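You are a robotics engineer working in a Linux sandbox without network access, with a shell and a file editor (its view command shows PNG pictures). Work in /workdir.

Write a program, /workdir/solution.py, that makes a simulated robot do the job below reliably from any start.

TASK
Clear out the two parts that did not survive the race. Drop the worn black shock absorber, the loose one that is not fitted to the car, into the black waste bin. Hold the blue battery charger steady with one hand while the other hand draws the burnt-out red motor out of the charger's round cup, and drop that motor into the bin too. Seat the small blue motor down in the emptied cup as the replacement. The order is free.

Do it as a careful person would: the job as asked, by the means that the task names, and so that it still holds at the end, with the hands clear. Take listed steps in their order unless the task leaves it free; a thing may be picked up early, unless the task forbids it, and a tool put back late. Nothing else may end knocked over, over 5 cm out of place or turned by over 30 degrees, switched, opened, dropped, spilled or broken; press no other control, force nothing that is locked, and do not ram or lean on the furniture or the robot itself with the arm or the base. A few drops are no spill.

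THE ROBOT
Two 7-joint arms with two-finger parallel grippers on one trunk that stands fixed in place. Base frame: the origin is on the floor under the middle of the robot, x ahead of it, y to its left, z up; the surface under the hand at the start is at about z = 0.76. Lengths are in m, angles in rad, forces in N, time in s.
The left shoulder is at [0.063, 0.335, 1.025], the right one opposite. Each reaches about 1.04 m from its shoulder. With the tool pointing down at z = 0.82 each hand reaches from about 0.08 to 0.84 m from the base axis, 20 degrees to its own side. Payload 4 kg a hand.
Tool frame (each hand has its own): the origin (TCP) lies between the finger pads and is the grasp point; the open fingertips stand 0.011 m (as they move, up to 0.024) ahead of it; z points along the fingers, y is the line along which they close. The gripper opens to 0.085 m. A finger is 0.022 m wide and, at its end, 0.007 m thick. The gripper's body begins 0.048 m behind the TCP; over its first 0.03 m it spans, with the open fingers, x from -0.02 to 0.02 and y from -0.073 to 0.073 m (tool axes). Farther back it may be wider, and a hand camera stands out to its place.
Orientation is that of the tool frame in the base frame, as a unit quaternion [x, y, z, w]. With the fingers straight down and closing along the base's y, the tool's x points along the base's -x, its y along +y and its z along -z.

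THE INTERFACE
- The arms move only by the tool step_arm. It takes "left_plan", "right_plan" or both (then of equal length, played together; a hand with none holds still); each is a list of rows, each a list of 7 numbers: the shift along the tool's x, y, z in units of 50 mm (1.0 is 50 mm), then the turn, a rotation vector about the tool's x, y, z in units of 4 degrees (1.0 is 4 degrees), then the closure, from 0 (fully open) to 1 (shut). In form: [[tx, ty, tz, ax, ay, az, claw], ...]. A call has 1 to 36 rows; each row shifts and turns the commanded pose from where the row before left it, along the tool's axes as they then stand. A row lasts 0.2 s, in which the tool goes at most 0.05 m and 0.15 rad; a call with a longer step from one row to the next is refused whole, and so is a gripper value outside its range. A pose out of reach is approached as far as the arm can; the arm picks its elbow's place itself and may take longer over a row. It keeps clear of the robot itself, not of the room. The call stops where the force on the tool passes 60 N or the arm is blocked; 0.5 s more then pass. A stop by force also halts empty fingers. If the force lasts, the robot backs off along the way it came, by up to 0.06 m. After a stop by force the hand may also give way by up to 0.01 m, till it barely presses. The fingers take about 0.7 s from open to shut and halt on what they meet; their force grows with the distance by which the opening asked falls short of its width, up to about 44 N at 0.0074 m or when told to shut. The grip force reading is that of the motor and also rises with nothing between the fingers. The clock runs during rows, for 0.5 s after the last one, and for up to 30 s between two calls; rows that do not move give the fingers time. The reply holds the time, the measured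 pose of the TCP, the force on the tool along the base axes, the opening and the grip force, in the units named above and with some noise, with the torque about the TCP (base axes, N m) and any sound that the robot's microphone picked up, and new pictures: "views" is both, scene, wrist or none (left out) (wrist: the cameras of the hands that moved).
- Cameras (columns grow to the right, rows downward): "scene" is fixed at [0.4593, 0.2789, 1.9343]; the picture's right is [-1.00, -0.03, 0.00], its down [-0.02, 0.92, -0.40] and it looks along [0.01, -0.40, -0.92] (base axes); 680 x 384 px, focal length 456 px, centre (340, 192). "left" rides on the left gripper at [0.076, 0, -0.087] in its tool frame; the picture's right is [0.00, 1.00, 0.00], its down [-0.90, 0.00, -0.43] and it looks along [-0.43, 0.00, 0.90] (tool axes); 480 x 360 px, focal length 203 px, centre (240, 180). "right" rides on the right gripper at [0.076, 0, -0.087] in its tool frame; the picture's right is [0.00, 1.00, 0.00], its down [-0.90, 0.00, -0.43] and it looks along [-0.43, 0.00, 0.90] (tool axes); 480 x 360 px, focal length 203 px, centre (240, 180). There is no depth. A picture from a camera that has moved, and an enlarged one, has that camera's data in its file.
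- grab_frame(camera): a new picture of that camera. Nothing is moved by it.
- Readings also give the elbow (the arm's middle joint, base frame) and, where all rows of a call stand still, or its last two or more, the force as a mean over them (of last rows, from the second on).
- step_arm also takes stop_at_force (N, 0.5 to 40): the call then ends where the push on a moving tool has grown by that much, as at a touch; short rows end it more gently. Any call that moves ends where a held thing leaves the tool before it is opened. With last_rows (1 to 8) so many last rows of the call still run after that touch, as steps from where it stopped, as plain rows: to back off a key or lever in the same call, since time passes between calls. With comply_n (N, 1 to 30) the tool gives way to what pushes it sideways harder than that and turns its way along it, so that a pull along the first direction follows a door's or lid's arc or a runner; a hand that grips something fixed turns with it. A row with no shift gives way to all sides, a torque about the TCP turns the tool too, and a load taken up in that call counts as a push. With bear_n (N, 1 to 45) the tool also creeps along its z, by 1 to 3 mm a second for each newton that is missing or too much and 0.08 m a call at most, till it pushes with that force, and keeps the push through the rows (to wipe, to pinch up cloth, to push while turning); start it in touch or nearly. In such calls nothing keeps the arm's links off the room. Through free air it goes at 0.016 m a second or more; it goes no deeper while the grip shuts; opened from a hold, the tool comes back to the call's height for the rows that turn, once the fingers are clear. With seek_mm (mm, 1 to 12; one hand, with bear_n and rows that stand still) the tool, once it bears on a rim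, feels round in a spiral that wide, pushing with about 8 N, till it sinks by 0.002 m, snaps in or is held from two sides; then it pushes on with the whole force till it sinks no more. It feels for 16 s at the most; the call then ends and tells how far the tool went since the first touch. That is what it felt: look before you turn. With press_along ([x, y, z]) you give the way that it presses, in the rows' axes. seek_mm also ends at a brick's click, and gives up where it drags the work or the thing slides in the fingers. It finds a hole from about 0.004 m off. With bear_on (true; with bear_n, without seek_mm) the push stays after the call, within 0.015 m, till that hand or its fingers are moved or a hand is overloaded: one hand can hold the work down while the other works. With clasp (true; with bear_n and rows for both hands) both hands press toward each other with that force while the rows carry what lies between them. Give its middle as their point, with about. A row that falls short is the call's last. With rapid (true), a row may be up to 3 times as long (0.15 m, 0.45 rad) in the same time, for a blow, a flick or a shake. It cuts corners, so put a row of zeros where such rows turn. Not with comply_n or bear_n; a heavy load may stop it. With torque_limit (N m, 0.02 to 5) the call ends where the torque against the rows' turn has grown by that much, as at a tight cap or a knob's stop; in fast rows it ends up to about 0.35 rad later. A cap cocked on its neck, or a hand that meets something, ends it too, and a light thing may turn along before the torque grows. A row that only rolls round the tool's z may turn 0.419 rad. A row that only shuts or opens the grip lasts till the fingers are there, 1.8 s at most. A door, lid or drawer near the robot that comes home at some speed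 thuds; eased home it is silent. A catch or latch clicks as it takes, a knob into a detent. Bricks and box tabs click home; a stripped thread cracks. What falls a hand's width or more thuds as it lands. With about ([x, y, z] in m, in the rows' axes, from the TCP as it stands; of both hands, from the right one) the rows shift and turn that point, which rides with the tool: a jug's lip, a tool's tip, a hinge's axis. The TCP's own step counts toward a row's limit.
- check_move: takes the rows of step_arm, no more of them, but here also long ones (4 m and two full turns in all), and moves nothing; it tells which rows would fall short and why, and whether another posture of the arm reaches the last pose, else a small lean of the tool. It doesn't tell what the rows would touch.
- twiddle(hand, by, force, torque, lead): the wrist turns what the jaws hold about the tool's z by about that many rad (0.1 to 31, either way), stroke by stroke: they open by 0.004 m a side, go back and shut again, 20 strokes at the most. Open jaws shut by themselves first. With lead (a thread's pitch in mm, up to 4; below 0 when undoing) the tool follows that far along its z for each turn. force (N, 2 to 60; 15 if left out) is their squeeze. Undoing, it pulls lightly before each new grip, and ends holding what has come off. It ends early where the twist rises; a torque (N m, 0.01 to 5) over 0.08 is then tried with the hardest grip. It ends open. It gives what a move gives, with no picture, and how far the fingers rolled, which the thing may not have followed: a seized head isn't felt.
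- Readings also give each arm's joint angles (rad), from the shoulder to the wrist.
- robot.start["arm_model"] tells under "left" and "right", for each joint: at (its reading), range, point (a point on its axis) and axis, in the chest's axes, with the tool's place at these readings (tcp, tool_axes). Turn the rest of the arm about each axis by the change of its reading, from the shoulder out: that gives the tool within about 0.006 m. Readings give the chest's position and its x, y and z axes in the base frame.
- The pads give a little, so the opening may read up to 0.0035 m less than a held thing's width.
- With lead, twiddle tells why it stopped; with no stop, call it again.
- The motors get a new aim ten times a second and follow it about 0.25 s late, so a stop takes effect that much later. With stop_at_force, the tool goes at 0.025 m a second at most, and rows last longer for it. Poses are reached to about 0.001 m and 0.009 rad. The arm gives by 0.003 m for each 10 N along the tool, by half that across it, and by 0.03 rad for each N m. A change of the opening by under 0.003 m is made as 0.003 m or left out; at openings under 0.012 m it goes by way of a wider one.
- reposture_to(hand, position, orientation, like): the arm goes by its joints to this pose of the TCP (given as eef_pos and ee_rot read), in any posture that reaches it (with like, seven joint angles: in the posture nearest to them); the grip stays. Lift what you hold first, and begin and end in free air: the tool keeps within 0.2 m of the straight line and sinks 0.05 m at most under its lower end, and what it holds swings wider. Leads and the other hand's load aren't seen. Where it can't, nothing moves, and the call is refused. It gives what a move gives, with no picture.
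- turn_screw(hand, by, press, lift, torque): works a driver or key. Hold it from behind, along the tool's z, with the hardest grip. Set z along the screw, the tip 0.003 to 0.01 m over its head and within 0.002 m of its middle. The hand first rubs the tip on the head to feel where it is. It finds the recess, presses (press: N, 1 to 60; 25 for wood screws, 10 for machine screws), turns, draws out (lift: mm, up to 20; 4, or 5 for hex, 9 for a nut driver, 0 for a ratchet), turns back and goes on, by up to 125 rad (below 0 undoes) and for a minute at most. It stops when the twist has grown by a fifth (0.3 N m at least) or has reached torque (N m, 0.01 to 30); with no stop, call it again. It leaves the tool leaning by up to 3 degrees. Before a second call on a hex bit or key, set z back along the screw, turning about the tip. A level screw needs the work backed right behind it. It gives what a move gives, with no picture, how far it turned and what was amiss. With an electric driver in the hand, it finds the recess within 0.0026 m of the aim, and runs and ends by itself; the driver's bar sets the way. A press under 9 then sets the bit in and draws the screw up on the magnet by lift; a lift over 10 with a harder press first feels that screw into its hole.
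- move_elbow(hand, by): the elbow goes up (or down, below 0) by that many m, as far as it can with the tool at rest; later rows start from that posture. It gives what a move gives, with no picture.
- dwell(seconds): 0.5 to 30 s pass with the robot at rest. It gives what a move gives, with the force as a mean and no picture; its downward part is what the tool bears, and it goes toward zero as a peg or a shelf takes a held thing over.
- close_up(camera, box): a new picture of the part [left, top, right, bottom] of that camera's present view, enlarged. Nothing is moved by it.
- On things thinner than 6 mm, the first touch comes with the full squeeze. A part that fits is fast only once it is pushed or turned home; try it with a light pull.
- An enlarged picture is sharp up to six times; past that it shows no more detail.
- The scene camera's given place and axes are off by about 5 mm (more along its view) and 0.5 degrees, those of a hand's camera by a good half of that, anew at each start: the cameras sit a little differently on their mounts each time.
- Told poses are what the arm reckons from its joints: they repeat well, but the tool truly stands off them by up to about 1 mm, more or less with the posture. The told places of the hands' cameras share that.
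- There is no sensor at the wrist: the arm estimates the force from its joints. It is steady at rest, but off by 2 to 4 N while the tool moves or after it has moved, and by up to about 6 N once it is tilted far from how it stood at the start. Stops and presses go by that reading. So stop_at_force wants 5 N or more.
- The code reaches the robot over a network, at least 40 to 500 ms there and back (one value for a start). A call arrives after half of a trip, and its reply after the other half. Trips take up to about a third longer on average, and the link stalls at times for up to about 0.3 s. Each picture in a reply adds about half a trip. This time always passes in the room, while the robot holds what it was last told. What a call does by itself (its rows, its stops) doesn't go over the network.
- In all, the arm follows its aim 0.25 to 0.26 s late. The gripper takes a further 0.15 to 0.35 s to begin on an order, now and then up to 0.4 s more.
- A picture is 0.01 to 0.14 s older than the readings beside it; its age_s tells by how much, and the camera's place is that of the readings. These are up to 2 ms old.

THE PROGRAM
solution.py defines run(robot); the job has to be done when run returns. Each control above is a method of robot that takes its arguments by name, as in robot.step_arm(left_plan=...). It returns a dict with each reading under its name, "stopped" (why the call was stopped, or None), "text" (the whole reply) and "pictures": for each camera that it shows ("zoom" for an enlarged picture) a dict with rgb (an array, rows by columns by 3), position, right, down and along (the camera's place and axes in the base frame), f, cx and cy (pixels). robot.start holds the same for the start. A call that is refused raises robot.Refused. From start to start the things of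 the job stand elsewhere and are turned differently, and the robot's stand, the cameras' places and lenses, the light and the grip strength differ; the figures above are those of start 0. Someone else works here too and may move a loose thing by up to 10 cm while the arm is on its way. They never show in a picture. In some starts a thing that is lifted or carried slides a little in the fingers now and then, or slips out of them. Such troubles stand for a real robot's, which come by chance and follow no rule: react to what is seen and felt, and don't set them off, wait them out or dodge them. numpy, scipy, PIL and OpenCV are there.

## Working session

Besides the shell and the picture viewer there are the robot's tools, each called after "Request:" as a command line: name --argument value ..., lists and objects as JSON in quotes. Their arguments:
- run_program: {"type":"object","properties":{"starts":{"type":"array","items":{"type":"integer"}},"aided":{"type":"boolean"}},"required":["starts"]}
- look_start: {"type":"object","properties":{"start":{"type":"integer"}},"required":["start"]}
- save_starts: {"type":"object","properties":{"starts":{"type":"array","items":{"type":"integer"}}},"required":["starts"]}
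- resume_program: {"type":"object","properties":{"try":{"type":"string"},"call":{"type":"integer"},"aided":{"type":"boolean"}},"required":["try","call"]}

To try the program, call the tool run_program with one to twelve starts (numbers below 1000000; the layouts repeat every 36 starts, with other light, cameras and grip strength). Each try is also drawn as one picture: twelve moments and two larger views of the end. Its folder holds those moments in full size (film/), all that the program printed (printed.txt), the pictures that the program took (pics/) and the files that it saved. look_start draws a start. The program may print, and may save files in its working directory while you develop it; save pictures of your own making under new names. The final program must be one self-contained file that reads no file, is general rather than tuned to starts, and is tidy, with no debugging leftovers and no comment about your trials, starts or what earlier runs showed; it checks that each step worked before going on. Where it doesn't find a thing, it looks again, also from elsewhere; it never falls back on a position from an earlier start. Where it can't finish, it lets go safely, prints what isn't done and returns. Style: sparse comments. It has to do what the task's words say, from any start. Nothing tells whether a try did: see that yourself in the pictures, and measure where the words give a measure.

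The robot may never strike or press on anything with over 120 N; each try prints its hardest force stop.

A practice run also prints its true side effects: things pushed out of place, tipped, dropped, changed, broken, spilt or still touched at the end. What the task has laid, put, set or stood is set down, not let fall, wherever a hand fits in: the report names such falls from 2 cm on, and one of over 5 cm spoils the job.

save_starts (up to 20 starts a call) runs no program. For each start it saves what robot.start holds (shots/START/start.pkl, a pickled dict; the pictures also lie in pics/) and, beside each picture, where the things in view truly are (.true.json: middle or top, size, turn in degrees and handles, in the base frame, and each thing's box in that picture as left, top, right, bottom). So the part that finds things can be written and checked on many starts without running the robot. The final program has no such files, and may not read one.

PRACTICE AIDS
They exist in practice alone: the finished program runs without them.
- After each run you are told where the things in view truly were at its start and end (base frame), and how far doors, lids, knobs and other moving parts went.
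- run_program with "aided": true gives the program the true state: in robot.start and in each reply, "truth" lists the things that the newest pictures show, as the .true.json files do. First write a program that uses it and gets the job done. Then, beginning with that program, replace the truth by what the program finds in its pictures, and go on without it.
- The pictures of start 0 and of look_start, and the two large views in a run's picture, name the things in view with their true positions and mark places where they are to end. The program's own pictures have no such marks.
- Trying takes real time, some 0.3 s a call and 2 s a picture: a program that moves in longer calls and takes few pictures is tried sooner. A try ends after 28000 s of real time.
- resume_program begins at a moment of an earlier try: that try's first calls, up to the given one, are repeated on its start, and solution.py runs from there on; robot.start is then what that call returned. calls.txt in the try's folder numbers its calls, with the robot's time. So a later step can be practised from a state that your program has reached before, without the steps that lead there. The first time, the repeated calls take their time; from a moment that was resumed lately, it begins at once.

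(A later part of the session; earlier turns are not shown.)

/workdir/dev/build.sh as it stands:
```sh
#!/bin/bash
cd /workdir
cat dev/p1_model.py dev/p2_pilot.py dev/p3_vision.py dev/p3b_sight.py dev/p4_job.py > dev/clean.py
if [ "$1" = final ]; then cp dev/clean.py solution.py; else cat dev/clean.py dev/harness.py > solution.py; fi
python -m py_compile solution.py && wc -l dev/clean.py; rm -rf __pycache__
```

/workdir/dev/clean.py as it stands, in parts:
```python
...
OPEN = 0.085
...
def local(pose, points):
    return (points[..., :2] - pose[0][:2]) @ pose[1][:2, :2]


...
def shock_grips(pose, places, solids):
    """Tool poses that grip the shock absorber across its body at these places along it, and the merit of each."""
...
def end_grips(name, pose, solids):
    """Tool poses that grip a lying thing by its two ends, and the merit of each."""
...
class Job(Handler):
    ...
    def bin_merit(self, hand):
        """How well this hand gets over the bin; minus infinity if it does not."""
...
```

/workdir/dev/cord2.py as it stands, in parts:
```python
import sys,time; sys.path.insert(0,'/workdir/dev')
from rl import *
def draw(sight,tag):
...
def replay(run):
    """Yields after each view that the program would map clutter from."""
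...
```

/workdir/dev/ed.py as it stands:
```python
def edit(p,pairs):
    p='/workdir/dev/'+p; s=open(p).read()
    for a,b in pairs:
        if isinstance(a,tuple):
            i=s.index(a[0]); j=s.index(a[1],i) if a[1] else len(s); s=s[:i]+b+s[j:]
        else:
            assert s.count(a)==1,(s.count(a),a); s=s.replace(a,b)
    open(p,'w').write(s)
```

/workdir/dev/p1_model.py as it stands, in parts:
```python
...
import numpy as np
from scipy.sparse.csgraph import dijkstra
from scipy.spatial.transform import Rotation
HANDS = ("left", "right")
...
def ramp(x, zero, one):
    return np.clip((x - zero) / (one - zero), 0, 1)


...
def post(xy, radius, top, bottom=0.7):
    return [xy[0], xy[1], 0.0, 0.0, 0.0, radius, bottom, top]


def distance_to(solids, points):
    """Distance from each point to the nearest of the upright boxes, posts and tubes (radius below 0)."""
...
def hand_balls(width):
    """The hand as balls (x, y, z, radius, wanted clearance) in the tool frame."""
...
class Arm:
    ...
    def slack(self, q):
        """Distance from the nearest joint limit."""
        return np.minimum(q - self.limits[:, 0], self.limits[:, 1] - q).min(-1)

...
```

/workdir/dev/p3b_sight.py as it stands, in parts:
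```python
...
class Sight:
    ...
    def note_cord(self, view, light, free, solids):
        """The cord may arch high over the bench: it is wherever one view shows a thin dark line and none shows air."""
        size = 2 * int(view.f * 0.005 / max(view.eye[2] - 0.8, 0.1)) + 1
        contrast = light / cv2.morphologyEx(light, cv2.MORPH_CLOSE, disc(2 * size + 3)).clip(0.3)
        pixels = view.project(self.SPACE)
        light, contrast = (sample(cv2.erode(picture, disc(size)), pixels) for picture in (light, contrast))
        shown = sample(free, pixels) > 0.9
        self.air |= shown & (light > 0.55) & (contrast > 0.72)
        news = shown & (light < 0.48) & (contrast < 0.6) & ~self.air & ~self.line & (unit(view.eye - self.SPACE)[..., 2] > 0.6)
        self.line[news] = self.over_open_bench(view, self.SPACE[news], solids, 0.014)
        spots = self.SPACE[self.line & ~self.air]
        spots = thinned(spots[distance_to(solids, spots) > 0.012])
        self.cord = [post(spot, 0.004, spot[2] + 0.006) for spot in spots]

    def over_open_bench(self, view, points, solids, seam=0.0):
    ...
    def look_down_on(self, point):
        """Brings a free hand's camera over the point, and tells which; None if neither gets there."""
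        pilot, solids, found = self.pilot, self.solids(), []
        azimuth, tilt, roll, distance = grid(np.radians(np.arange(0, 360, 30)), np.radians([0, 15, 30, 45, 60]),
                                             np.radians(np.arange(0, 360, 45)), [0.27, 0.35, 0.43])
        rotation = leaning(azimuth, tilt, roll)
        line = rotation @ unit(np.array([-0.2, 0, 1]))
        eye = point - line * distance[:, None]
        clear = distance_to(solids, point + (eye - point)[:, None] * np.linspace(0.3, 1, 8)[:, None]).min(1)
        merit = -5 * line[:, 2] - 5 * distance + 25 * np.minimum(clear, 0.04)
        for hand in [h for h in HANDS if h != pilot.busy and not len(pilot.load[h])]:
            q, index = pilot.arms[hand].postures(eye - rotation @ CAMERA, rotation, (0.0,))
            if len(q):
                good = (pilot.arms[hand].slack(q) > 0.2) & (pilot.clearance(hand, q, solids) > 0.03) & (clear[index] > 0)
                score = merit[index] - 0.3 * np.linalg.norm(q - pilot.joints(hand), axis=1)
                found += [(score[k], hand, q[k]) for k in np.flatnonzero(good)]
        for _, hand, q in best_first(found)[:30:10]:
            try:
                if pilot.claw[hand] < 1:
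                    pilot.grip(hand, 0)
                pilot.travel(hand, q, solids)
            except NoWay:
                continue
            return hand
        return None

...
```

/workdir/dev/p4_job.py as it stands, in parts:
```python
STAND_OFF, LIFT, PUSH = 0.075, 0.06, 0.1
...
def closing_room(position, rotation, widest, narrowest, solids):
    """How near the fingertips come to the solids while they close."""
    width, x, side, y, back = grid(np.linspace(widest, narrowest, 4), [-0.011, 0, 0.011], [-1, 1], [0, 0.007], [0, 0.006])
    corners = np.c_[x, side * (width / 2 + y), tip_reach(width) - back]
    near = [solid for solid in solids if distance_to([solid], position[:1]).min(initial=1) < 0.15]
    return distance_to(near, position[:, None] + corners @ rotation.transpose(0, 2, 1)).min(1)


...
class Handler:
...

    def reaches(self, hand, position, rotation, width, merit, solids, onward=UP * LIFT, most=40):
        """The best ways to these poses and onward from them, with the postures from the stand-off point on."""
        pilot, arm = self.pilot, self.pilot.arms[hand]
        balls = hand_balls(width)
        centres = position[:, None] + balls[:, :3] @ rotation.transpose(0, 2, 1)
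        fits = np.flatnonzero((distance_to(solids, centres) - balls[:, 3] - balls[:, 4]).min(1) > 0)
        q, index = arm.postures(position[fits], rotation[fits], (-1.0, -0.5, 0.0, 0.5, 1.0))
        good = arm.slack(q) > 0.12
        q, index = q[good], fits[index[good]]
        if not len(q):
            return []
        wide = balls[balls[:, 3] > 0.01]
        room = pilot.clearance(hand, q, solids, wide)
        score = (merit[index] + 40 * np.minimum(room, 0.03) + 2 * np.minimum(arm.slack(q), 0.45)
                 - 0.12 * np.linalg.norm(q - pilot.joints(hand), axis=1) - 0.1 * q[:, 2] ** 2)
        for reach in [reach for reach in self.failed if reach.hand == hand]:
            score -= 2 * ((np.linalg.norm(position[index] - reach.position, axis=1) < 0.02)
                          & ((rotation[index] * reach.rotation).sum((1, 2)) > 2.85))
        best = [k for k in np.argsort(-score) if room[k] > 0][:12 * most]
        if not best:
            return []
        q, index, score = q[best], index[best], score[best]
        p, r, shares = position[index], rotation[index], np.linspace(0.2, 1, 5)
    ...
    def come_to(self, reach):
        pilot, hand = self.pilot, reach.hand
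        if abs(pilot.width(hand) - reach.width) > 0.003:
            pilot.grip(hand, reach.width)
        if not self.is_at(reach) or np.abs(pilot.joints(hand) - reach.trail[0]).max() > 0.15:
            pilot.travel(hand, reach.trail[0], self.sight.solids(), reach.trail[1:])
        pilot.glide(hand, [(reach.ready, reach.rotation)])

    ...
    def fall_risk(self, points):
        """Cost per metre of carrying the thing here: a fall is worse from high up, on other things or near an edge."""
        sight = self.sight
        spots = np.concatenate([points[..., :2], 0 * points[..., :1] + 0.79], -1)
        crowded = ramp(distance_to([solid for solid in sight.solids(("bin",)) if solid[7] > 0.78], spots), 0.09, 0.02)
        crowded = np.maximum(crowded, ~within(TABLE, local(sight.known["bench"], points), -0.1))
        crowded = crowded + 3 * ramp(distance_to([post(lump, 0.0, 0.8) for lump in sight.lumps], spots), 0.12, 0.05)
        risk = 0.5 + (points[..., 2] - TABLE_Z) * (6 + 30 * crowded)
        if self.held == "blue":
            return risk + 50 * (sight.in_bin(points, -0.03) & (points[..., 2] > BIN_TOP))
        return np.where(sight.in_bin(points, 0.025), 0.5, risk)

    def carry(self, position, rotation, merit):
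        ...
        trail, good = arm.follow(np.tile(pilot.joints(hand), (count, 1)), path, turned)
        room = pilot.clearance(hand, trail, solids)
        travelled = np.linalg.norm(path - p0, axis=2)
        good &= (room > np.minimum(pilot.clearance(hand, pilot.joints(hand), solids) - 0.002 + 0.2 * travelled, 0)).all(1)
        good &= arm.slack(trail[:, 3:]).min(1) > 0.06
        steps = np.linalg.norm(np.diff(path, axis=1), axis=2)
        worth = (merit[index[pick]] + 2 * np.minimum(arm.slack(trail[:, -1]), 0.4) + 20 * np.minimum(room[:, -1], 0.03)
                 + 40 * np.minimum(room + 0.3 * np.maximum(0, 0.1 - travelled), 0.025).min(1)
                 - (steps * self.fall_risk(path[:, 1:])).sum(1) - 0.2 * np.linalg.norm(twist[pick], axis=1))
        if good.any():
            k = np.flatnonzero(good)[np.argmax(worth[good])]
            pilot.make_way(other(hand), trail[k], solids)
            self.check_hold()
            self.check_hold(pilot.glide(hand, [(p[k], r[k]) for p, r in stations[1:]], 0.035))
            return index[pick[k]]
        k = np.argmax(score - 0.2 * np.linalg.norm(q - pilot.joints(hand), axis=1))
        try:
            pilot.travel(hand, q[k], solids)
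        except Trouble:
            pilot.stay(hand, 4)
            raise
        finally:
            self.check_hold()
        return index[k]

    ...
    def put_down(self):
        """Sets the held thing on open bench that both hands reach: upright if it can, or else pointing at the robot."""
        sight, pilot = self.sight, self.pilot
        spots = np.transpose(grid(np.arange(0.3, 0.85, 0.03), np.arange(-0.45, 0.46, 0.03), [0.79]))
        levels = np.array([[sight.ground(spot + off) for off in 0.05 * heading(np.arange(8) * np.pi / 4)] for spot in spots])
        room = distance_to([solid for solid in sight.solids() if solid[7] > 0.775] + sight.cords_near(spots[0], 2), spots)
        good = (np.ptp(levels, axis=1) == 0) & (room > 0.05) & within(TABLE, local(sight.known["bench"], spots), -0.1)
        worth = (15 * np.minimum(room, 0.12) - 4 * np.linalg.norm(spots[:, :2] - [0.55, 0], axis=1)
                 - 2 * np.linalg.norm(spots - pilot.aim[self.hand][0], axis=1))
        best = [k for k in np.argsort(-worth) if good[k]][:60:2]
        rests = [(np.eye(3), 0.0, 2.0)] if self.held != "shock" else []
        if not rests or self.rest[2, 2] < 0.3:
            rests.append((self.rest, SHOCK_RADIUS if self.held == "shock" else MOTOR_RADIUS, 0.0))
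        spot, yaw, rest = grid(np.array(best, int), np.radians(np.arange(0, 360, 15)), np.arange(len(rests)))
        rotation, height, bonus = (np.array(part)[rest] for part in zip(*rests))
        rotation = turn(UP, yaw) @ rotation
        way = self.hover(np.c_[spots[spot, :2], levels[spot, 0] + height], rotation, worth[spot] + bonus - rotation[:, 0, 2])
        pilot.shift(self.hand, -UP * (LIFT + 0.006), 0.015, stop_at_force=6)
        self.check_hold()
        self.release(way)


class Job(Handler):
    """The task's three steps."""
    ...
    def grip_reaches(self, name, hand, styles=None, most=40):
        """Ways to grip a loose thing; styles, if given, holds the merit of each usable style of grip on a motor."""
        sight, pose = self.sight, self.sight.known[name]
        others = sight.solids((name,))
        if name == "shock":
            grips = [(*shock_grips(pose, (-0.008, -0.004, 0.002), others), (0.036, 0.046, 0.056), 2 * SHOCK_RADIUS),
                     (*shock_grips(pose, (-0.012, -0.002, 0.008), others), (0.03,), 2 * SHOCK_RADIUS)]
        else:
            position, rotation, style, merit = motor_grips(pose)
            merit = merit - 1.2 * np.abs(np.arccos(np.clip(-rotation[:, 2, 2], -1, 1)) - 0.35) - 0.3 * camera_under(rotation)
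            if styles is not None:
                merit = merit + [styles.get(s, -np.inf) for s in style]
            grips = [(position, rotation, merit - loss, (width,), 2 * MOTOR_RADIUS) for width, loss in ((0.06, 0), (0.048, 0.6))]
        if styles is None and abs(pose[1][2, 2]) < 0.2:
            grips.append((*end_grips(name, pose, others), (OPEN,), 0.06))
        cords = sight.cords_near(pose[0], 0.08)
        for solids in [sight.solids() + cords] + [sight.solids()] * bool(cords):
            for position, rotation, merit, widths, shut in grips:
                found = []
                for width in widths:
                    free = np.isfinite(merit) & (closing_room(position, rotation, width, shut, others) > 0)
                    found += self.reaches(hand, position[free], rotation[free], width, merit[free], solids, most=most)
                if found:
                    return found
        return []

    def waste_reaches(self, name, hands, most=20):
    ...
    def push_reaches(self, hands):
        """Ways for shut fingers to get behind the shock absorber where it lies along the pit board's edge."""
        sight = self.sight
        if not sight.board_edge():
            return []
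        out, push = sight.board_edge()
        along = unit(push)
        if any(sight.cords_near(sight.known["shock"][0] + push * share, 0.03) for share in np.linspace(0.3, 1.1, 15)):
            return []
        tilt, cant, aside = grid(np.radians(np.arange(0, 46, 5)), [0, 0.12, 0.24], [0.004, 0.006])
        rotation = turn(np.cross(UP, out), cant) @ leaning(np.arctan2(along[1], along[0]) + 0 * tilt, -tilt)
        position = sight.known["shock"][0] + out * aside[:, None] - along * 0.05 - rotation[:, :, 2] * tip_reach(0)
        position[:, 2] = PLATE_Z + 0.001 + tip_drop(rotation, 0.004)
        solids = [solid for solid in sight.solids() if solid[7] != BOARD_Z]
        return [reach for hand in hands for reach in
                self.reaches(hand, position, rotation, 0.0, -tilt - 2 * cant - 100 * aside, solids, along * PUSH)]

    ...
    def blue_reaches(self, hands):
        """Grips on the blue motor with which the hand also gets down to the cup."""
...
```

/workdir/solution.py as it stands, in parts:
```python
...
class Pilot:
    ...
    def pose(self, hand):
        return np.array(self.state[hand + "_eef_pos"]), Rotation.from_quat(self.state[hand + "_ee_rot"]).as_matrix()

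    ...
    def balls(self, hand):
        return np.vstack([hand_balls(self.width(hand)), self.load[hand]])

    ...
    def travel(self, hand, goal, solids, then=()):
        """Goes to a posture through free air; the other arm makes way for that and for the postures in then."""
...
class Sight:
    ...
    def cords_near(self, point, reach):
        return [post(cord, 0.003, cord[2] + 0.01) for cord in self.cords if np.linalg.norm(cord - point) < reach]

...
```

View /workdir/v/y.png

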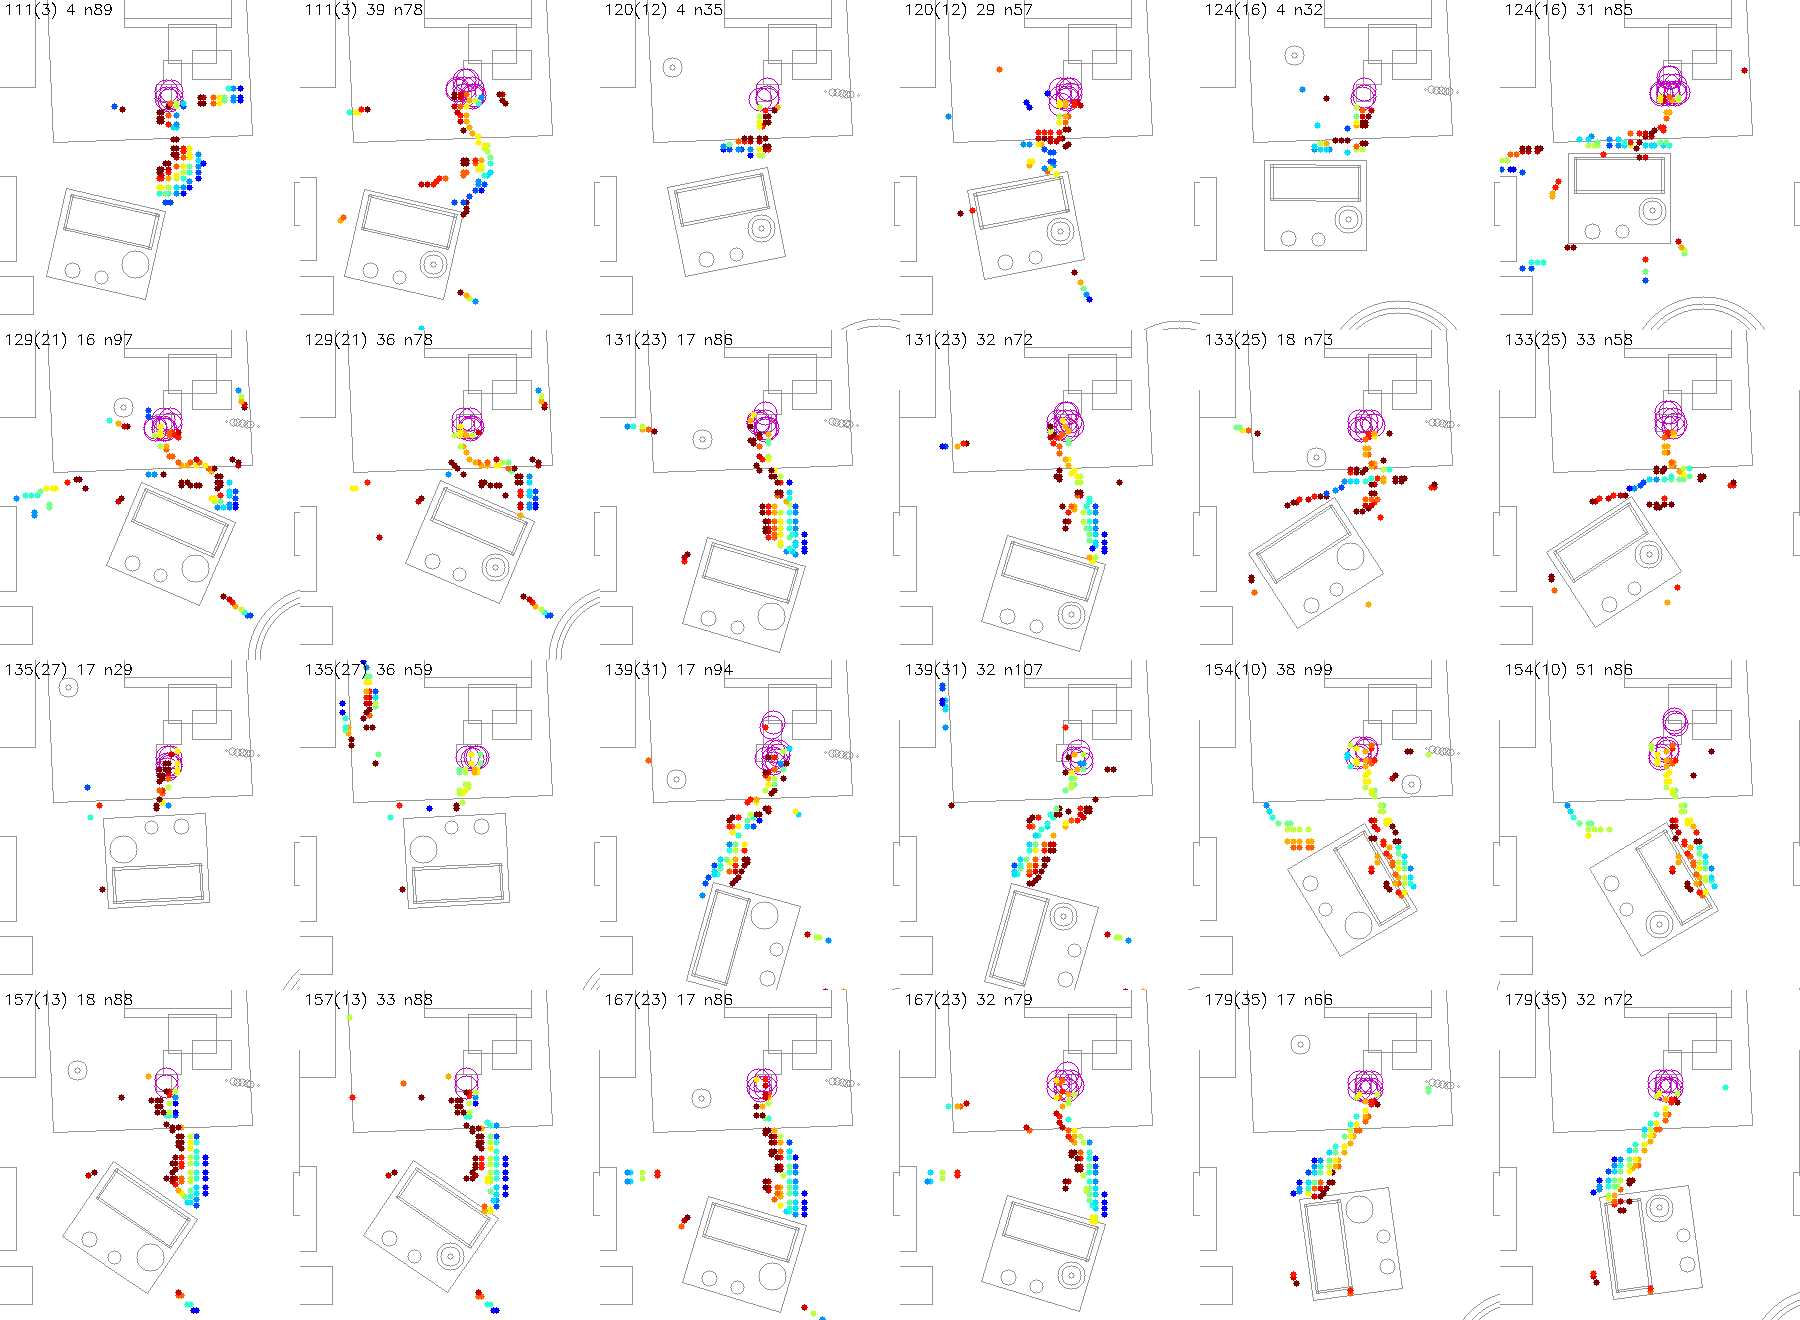

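```bash
cd /workdir/dev; cat > /tmp/e2.py <<'E'
from ed import edit
edit('p1_model.py',[('from scipy.sparse.csgraph import dijkstra','from scipy.sparse.csgraph import connected_components, dijkstra')])
edit('p3b_sight.py',[
('''        self.cord = [post(spot, 0.004, spot[2] + 0.006) for spot in spots]
''','''        piece = connected_components(np.linalg.norm(spots[:, None, :2] - spots[:, :2], axis=2) < 0.03)[1]
        self.cord = [post(spot, 0.004, spot[2] + 0.006) for spot in spots[np.bincount(piece)[piece] > 8]]
'''),
('''                pilot.travel(hand, q, solids)
''','''                pilot.travel(hand, q, solids + self.cord)
'''),
])
edit('p4_job.py',[
('''    def reaches(self, hand, position''','''    def snag(self, position, rotation, balls):
        """How much the hand would brush the charger's cord in each pose, from 0 to 1. Its map is too rough for more."""
        centres = position[..., None, :] + balls[:, :3] @ rotation.swapaxes(-1, -2)
        low, room = centres[..., 2] - balls[:, 3] < 0.89, np.ones(centres.shape[:-1])
        room[low] = distance_to(self.sight.cord, centres[low])
        return ramp((room - balls[:, 3]).min(-1), 0.015, -0.02)

    def reaches(self, hand, position'''),
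('''        wide = balls[balls[:, 3] > 0.01]
''','''        wide, snag = balls[balls[:, 3] > 0.01], np.zeros(len(position))
        for back in (0, 0.5, 1):
            p, r = position[fits], rotation[fits]
            snag[fits] = np.maximum(snag[fits], self.snag(p - r[:, :, 2] * back * STAND_OFF, r, balls))
'''),
('''        score = (merit[index] + 40 * np.minimum(room, 0.03) + 2 * np.minimum(arm.slack(q), 0.45)
''','''        score = (merit[index] - 10 * snag[index] + 40 * np.minimum(room, 0.03) + 2 * np.minimum(arm.slack(q), 0.45)
'''),
('pilot.travel(hand, reach.trail[0], self.sight.solids(), reach.trail[1:])','pilot.travel(hand, reach.trail[0], self.sight.solids() + self.sight.cord, reach.trail[1:])'),
('''        crowded = ramp(distance_to([solid for solid in sight.solids(("bin",)) if solid[7] > 0.78], spots), 0.09, 0.02)
''','''        tall = [solid for solid in sight.solids(("bin",)) + sight.cord if solid[7] > 0.78]
        crowded = ramp(distance_to(tall, spots), 0.09, 0.02)
'''),
('''                 - (steps * self.fall_risk(path[:, 1:])).sum(1) - 0.2 * np.linalg.norm(twist[pick], axis=1))
''','''                 - (steps * self.fall_risk(path[:, 1:])).sum(1) - 0.2 * np.linalg.norm(twist[pick], axis=1)
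                 - 150 * (steps * self.snag(path[:, 1:], turned[:, 1:], pilot.balls(hand))).sum(1))
'''),
('pilot.travel(hand, q[k], solids)','pilot.travel(hand, q[k], solids + self.sight.cord)'),
('+ sight.cords_near(spots[0], 2), spots)','+ sight.cord, spots * [1, 1, 0.97])'),
('''        cords = sight.cords_near(pose[0], 0.08)
        for solids in [sight.solids() + cords] + [sight.solids()] * bool(cords):
            for position, rotation, merit, widths, shut in grips:
                found = []
                for width in widths:
                    free = np.isfinite(merit) & (closing_room(position, rotation, width, shut, others) > 0)
                    found += self.reaches(hand, position[free], rotation[free], width, merit[free], solids, most=most)
                if found:
                    return found
''','''        for position, rotation, merit, widths, shut in grips:
            found = []
            for width in widths:
                free = np.isfinite(merit) & (closing_room(position, rotation, width, shut, others) > 0)
                found += self.reaches(hand, position[free], rotation[free], width, merit[free], sight.solids(), most=most)
            if found:
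                return found
'''),
('''        if any(sight.cords_near(sight.known["shock"][0] + push * share, 0.03) for share in np.linspace(0.3, 1.1, 15)):
''','''        if distance_to(sight.cord, sight.known["shock"][0] + np.outer(np.linspace(0.3, 1.1, 15), push)).min() < 0.02:
'''),
])
edit('p4_job.py',[('+ sight.cord, spots * [1, 1, 0.97])','+ sight.cord, spots)')])
E
PYTHONPATH=. python /tmp/e2.py; ./build.sh;  cp final_052.py ../solution.py; cat > cord3.py <<'E'
import sys,time; sys.path.insert(0,'/workdir/dev')
from cord2 import *
def desc(r,job,cord):
    z=r.rotation[:,2]; b=hand_balls(r.width)
    c=np.stack([r.position-z*k+b[:,:3]@r.rotation.T for k in np.linspace(0,STAND_OFF,8)])
    room=(distance_to(cord,c)-b[:,3]).min()
    return f"{r.hand[0]} az{np.degrees(np.arctan2(z[1],z[0])):4.0f} t{np.degrees(np.arccos(min(1,-z[2]))):2.0f}{'v' if r.rotation[2,0]<-0.05 else ' '} w{r.width*1000:.0f} m{r.merit:5.1f} room{min(room*1000,99):4.0f}"
for run in sys.argv[1:]:
    for l,pilot,sight,dt in replay(run): pass
    full=list(sight.cord); done=set()
    for l,pilot,sight,dt in replay(run):
        job=Job.__new__(Job); job.pilot,job.sight,job.failed=pilot,sight,[]; job.hand=job.held=None
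        todo=[]
        if 'shock' in sight.known and 'shock' not in done and ('red' not in sight.known or int(run[:3])<30): todo.append(('shock',lambda:job.waste_reaches('shock',HANDS)))
        if 'blue' in sight.known and 'blue' not in done and 'red' not in sight.known and 'shock' not in sight.known and 'charger' in sight.known: todo.append(('blue',lambda:job.blue_reaches(HANDS)))
        for name,plan in todo:
            done.add(name); cord=sight.cord; out=[]
            for c in ([],cord):
                sight.cord=c; t=time.time(); rs=plan()
                out.append(desc(max(rs,key=lambda r:r.merit),job,full) if rs else 'none')
            print(f"{run[9:]:>4}({int(run[9:])%36:2}) {name:5}",out[0],'|',out[1] if out[0]!=out[1] else '=',f'{time.time()-t:.1f}s',flush=True)
E
(python cord3.py 029_start111 029_start120 029_start124 030_start129 030_start131 030_start133 030_start135 033_start139 033_start143 > /tmp/a.txt 2>&1 &  python cord3.py 034_start148 034_start150 034_start152 034_start154 034_start155 034_start157 034_start161 034_start167 034_start179 034_start207 > /tmp/b.txt 2>&1; wait); cat /tmp/a.txt /tmp/b.txt
```

```text
1902 dev/clean.py
 111( 3) shock r az  62 t30  w46 m -0.3 room  69 | r az  67 t30  w56 m -0.6 room  81 2.4s
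 111( 3) blue  l az -20 t20  w60 m  2.6 room  36 | = 7.0s
 120(12) shock r az  58 t30  w56 m -0.0 room  66 | = 2.2s
 120(12) blue  l az  40 t35  w60 m  2.2 room  35 | = 6.0s
 124(16) shock r az  58 t30  w56 m  0.0 room  75 | = 1.9s
 124(16) blue  l az -10 t20  w60 m  2.5 room   2 | l az  10 t20  w60 m  2.5 room  14 4.4s
 129(21) shock r az  51 t30  w56 m -0.0 room -13 | = 2.5s
 129(21) blue  l az  20 t20  w60 m  2.1 room  17 | = 5.2s
 131(23) shock l az -53 t50  w46 m -2.3 room -19 | r az  42 t40  w30 m -3.7 room  76 2.2s
 131(23) blue  l az -20 t25  w60 m  2.5 room  35 | = 7.4s
 133(25) shock l az -63 t40  w46 m -1.3 room  -5 | r az  47 t40  w36 m -1.8 room  44 2.3s
 133(25) blue  l az -20 t20  w60 m  2.6 room   8 | l az  30 t10  w60 m  2.3 room  20 6.4s
 135(27) shock r az  47 t40  w36 m -1.2 room  68 | = 1.7s
 135(27) blue  l az  20 t50  w60 m  0.6 room -25 | = 4.1s
 139(31) shock r az  57 t35  w36 m -0.9 room  67 | = 2.6s
 139(31) blue  l az  20 t20  w60 m  2.6 room  42 | = 5.8s
 143(35) shock l az -44 t50  w46 m -4.0 room  11 | l az -44 t50  w46 m -8.9 room  11 1.9s
 143(35) blue  l az -30 t45  w60 m  1.4 room  15 | l az -40 t50  w60 m  1.3 room  19 3.5s
 148( 4) shock r az  46 t40  w36 m -1.5 room  74 | = 1.8s
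 148( 4) blue  l az -10 t45  w60 m  1.4 room  77 | = 2.9s
 150( 6) shock r az  52 t35  w56 m -0.3 room  25 | = 2.0s
 150( 6) blue  l az   0 t25  w60 m  2.4 room  73 | = 3.6s
 152( 8) shock r az   0 t 0  w56 m -2.3 room  -8 | = 7.5s
 152( 8) blue  l az-120 t25v w60 m  2.1 room  70 | = 3.8s
 154(10) shock r az  62 t35  w36 m -0.4 room  85 | = 1.8s
 154(10) blue  l az -50 t20  w60 m  2.6 room   3 | r az  10 t15  w60 m  2.2 room  15 8.0s
 155(11) shock r az  47 t40  w36 m -1.3 room  44 | = 2.2s
 155(11) blue  l az   0 t20  w60 m  2.6 room  44 | = 6.3s
 157(13) shock l az -58 t40  w36 m -1.4 room -18 | r az  42 t40  w30 m -3.7 room  56 2.4s
 157(13) blue  l az  20 t25  w60 m  2.4 room  52 | = 6.8s
 161(17) shock l az   0 t 0  w56 m -0.1 room  41 | = 8.9s
 161(17) blue  l az -50 t25v w60 m  1.6 room  99 | = 3.7s
 167(23) shock l az -53 t50  w46 m -2.3 room -19 | r az  42 t40  w30 m -3.7 room  75 2.0s
 167(23) blue  l az -20 t25  w60 m  2.5 room  33 | = 7.4s
 179(35) shock l az -49 t55  w46 m -3.4 room -13 | l az -44 t50  w46 m -9.7 room -12 2.0s
 179(35) blue  l az -10 t50  w60 m  1.5 room  47 | = 3.4s
 207(27) shock r az  47 t40  w36 m -1.2 room  73 | = 1.8s
 207(27) blue  l az  20 t50  w60 m  0.7 room  70 | = 4.0s
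```

```bash
cd /workdir/dev; cat > cord4.py <<'E'
import sys,time; sys.path.insert(0,'/workdir/dev')
from cord2 import *
exec(open('cord3.py').read().split('for run in')[0].split('from cord2 import *')[1])
ims=[]
for run,name in [('034_start179','shock'),('033_start143','shock'),('030_start129','shock'),('034_start152','shock'),('030_start135','blue')]:
    for l,pilot,sight,dt in replay(run): pass
    full=list(sight.cord)
    for l,pilot,sight,dt in replay(run):
        job=Job.__new__(Job); job.pilot,job.sight,job.failed=pilot,sight,[]; job.hand=job.held=None
        if name=='shock' and not('shock' in sight.known and 'red' not in sight.known): continue
        if name=='blue' and not('blue' in sight.known and 'red' not in sight.known and 'shock' not in sight.known): continue
        rs=job.waste_reaches('shock',HANDS) if name=='shock' else job.blue_reaches(HANDS)
        r=max(rs,key=lambda r:r.merit); print(run,desc(r,job,sight.cord),desc(r,job,full))
        if name=='shock' and run in('034_start179','033_start143'):
            pose=sight.known[name]; others=sight.solids((name,))
            for tag,(p,ro,m),w,shut in (('narrow',shock_grips(pose,(-0.012,-0.002,0.008),others),0.03,0.016),('ends',end_grips(name,pose,others),OPEN,0.06)):
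                for h in HANDS:
                    free=np.isfinite(m)&(closing_room(p,ro,w,shut,others)>0)
                    f=job.reaches(h,p[free],ro[free],w,m[free],sight.solids())
                    if f: print('  ',tag,desc(max(f,key=lambda r:r.merit),job,sight.cord),round(job.bin_merit(h),1))
        for cord in (sight.cord,full):
            sight.cord=cord; im=draw(sight,run[9:]); b=sight.known['bench']
            hb=hand_balls(r.width); c=r.position+hb[:,:3]@r.rotation.T
            for p,rad in zip(c,hb[:,3]):
                if p[2]-rad<0.88:
                    q=local(b,p); cv2.circle(im,(int((0.25-q[1])*600),int((0.1-q[0])*600)),int(rad*600),cv2.applyColorMap(np.uint8([[np.clip((p[2]-rad-0.76)/0.11,0,1)*255]]),cv2.COLORMAP_JET)[0,0].tolist())
            ims.append(im)
        break
while len(ims)%6: ims.append(ims[0]*0)
cv2.imwrite('/workdir/v/y.png',np.vstack([np.hstack(ims[i:i+6]) for i in range(0,len(ims),6)]))
E
python cord4.py
```

```text
034_start179 l az -44 t50  w46 m -9.7 room -12 l az -44 t50  w46 m -9.7 room -12
   narrow l az -44 t50  w30 m-12.0 room -10 -0.2
   ends l az  -9 t60  w85 m -2.5 room  20 -0.2
033_start143 l az -44 t50  w46 m -8.9 room  -5 l az -44 t50  w46 m -8.9 room  11
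   ends l az  -9 t60  w85 m -2.5 room  22 -0.2
030_start129 r az  51 t30  w56 m -0.0 room  20 r az  51 t30  w56 m -0.0 room -13
034_start152 r az   0 t 0  w56 m -2.3 room  21 r az   0 t 0  w56 m -2.3 room  -8
030_start135 l az  20 t50  w60 m  0.6 room  73 l az  20 t50  w60 m  0.6 room -25
```

View /workdir/v/y.png

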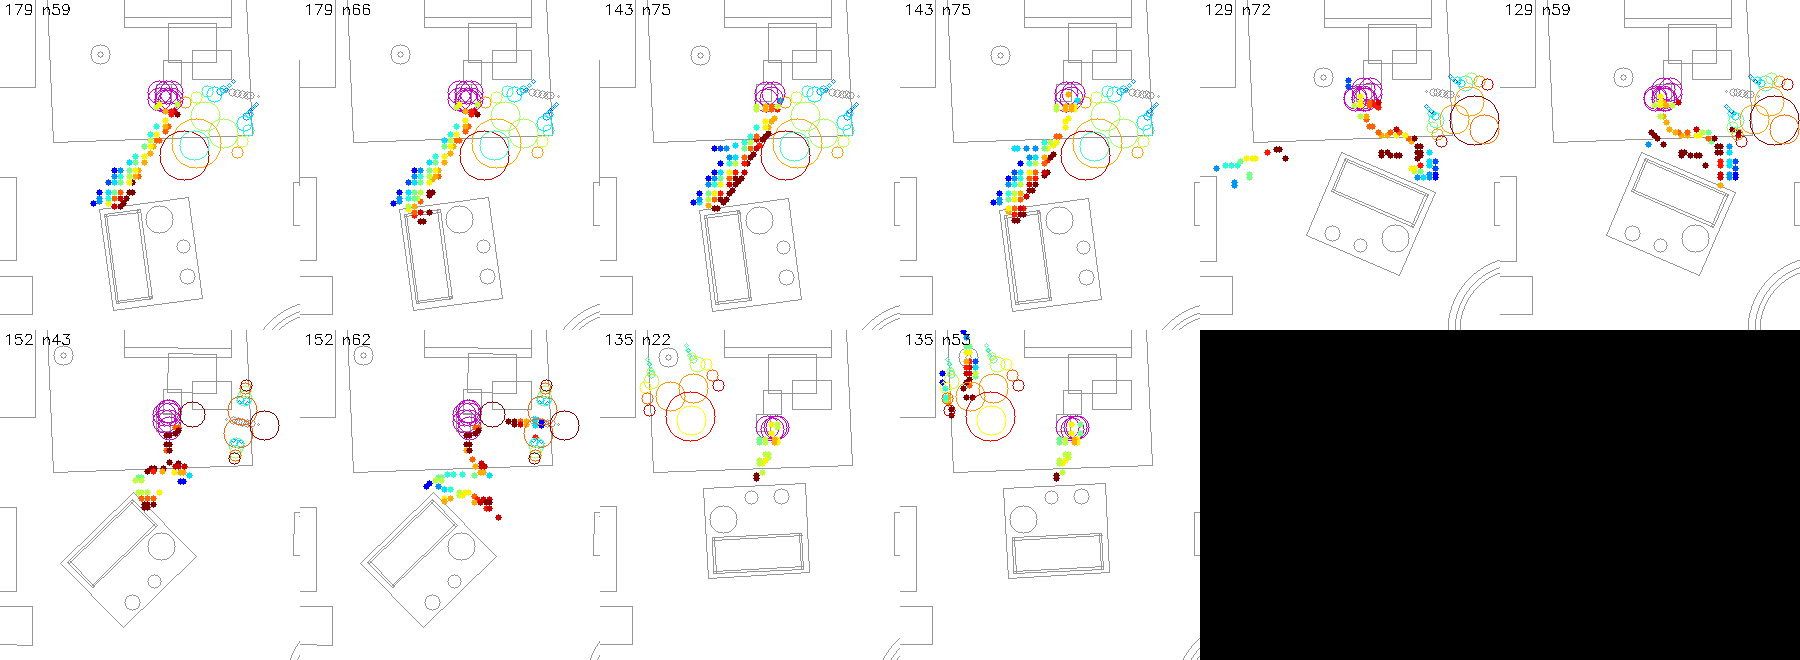

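```bash
cd /workdir/dev; ./build.sh; cat brief.sh
```

```text
1902 dev/clean.py
#!/bin/bash
for d in "$@"; do echo "== $d"; grep -E '!!|NOT SEEN|REFUSED|forget|put_down|seek|spiral|-> False|end t|Traceback' $d/dbg.txt | cut -c1-150; done
```

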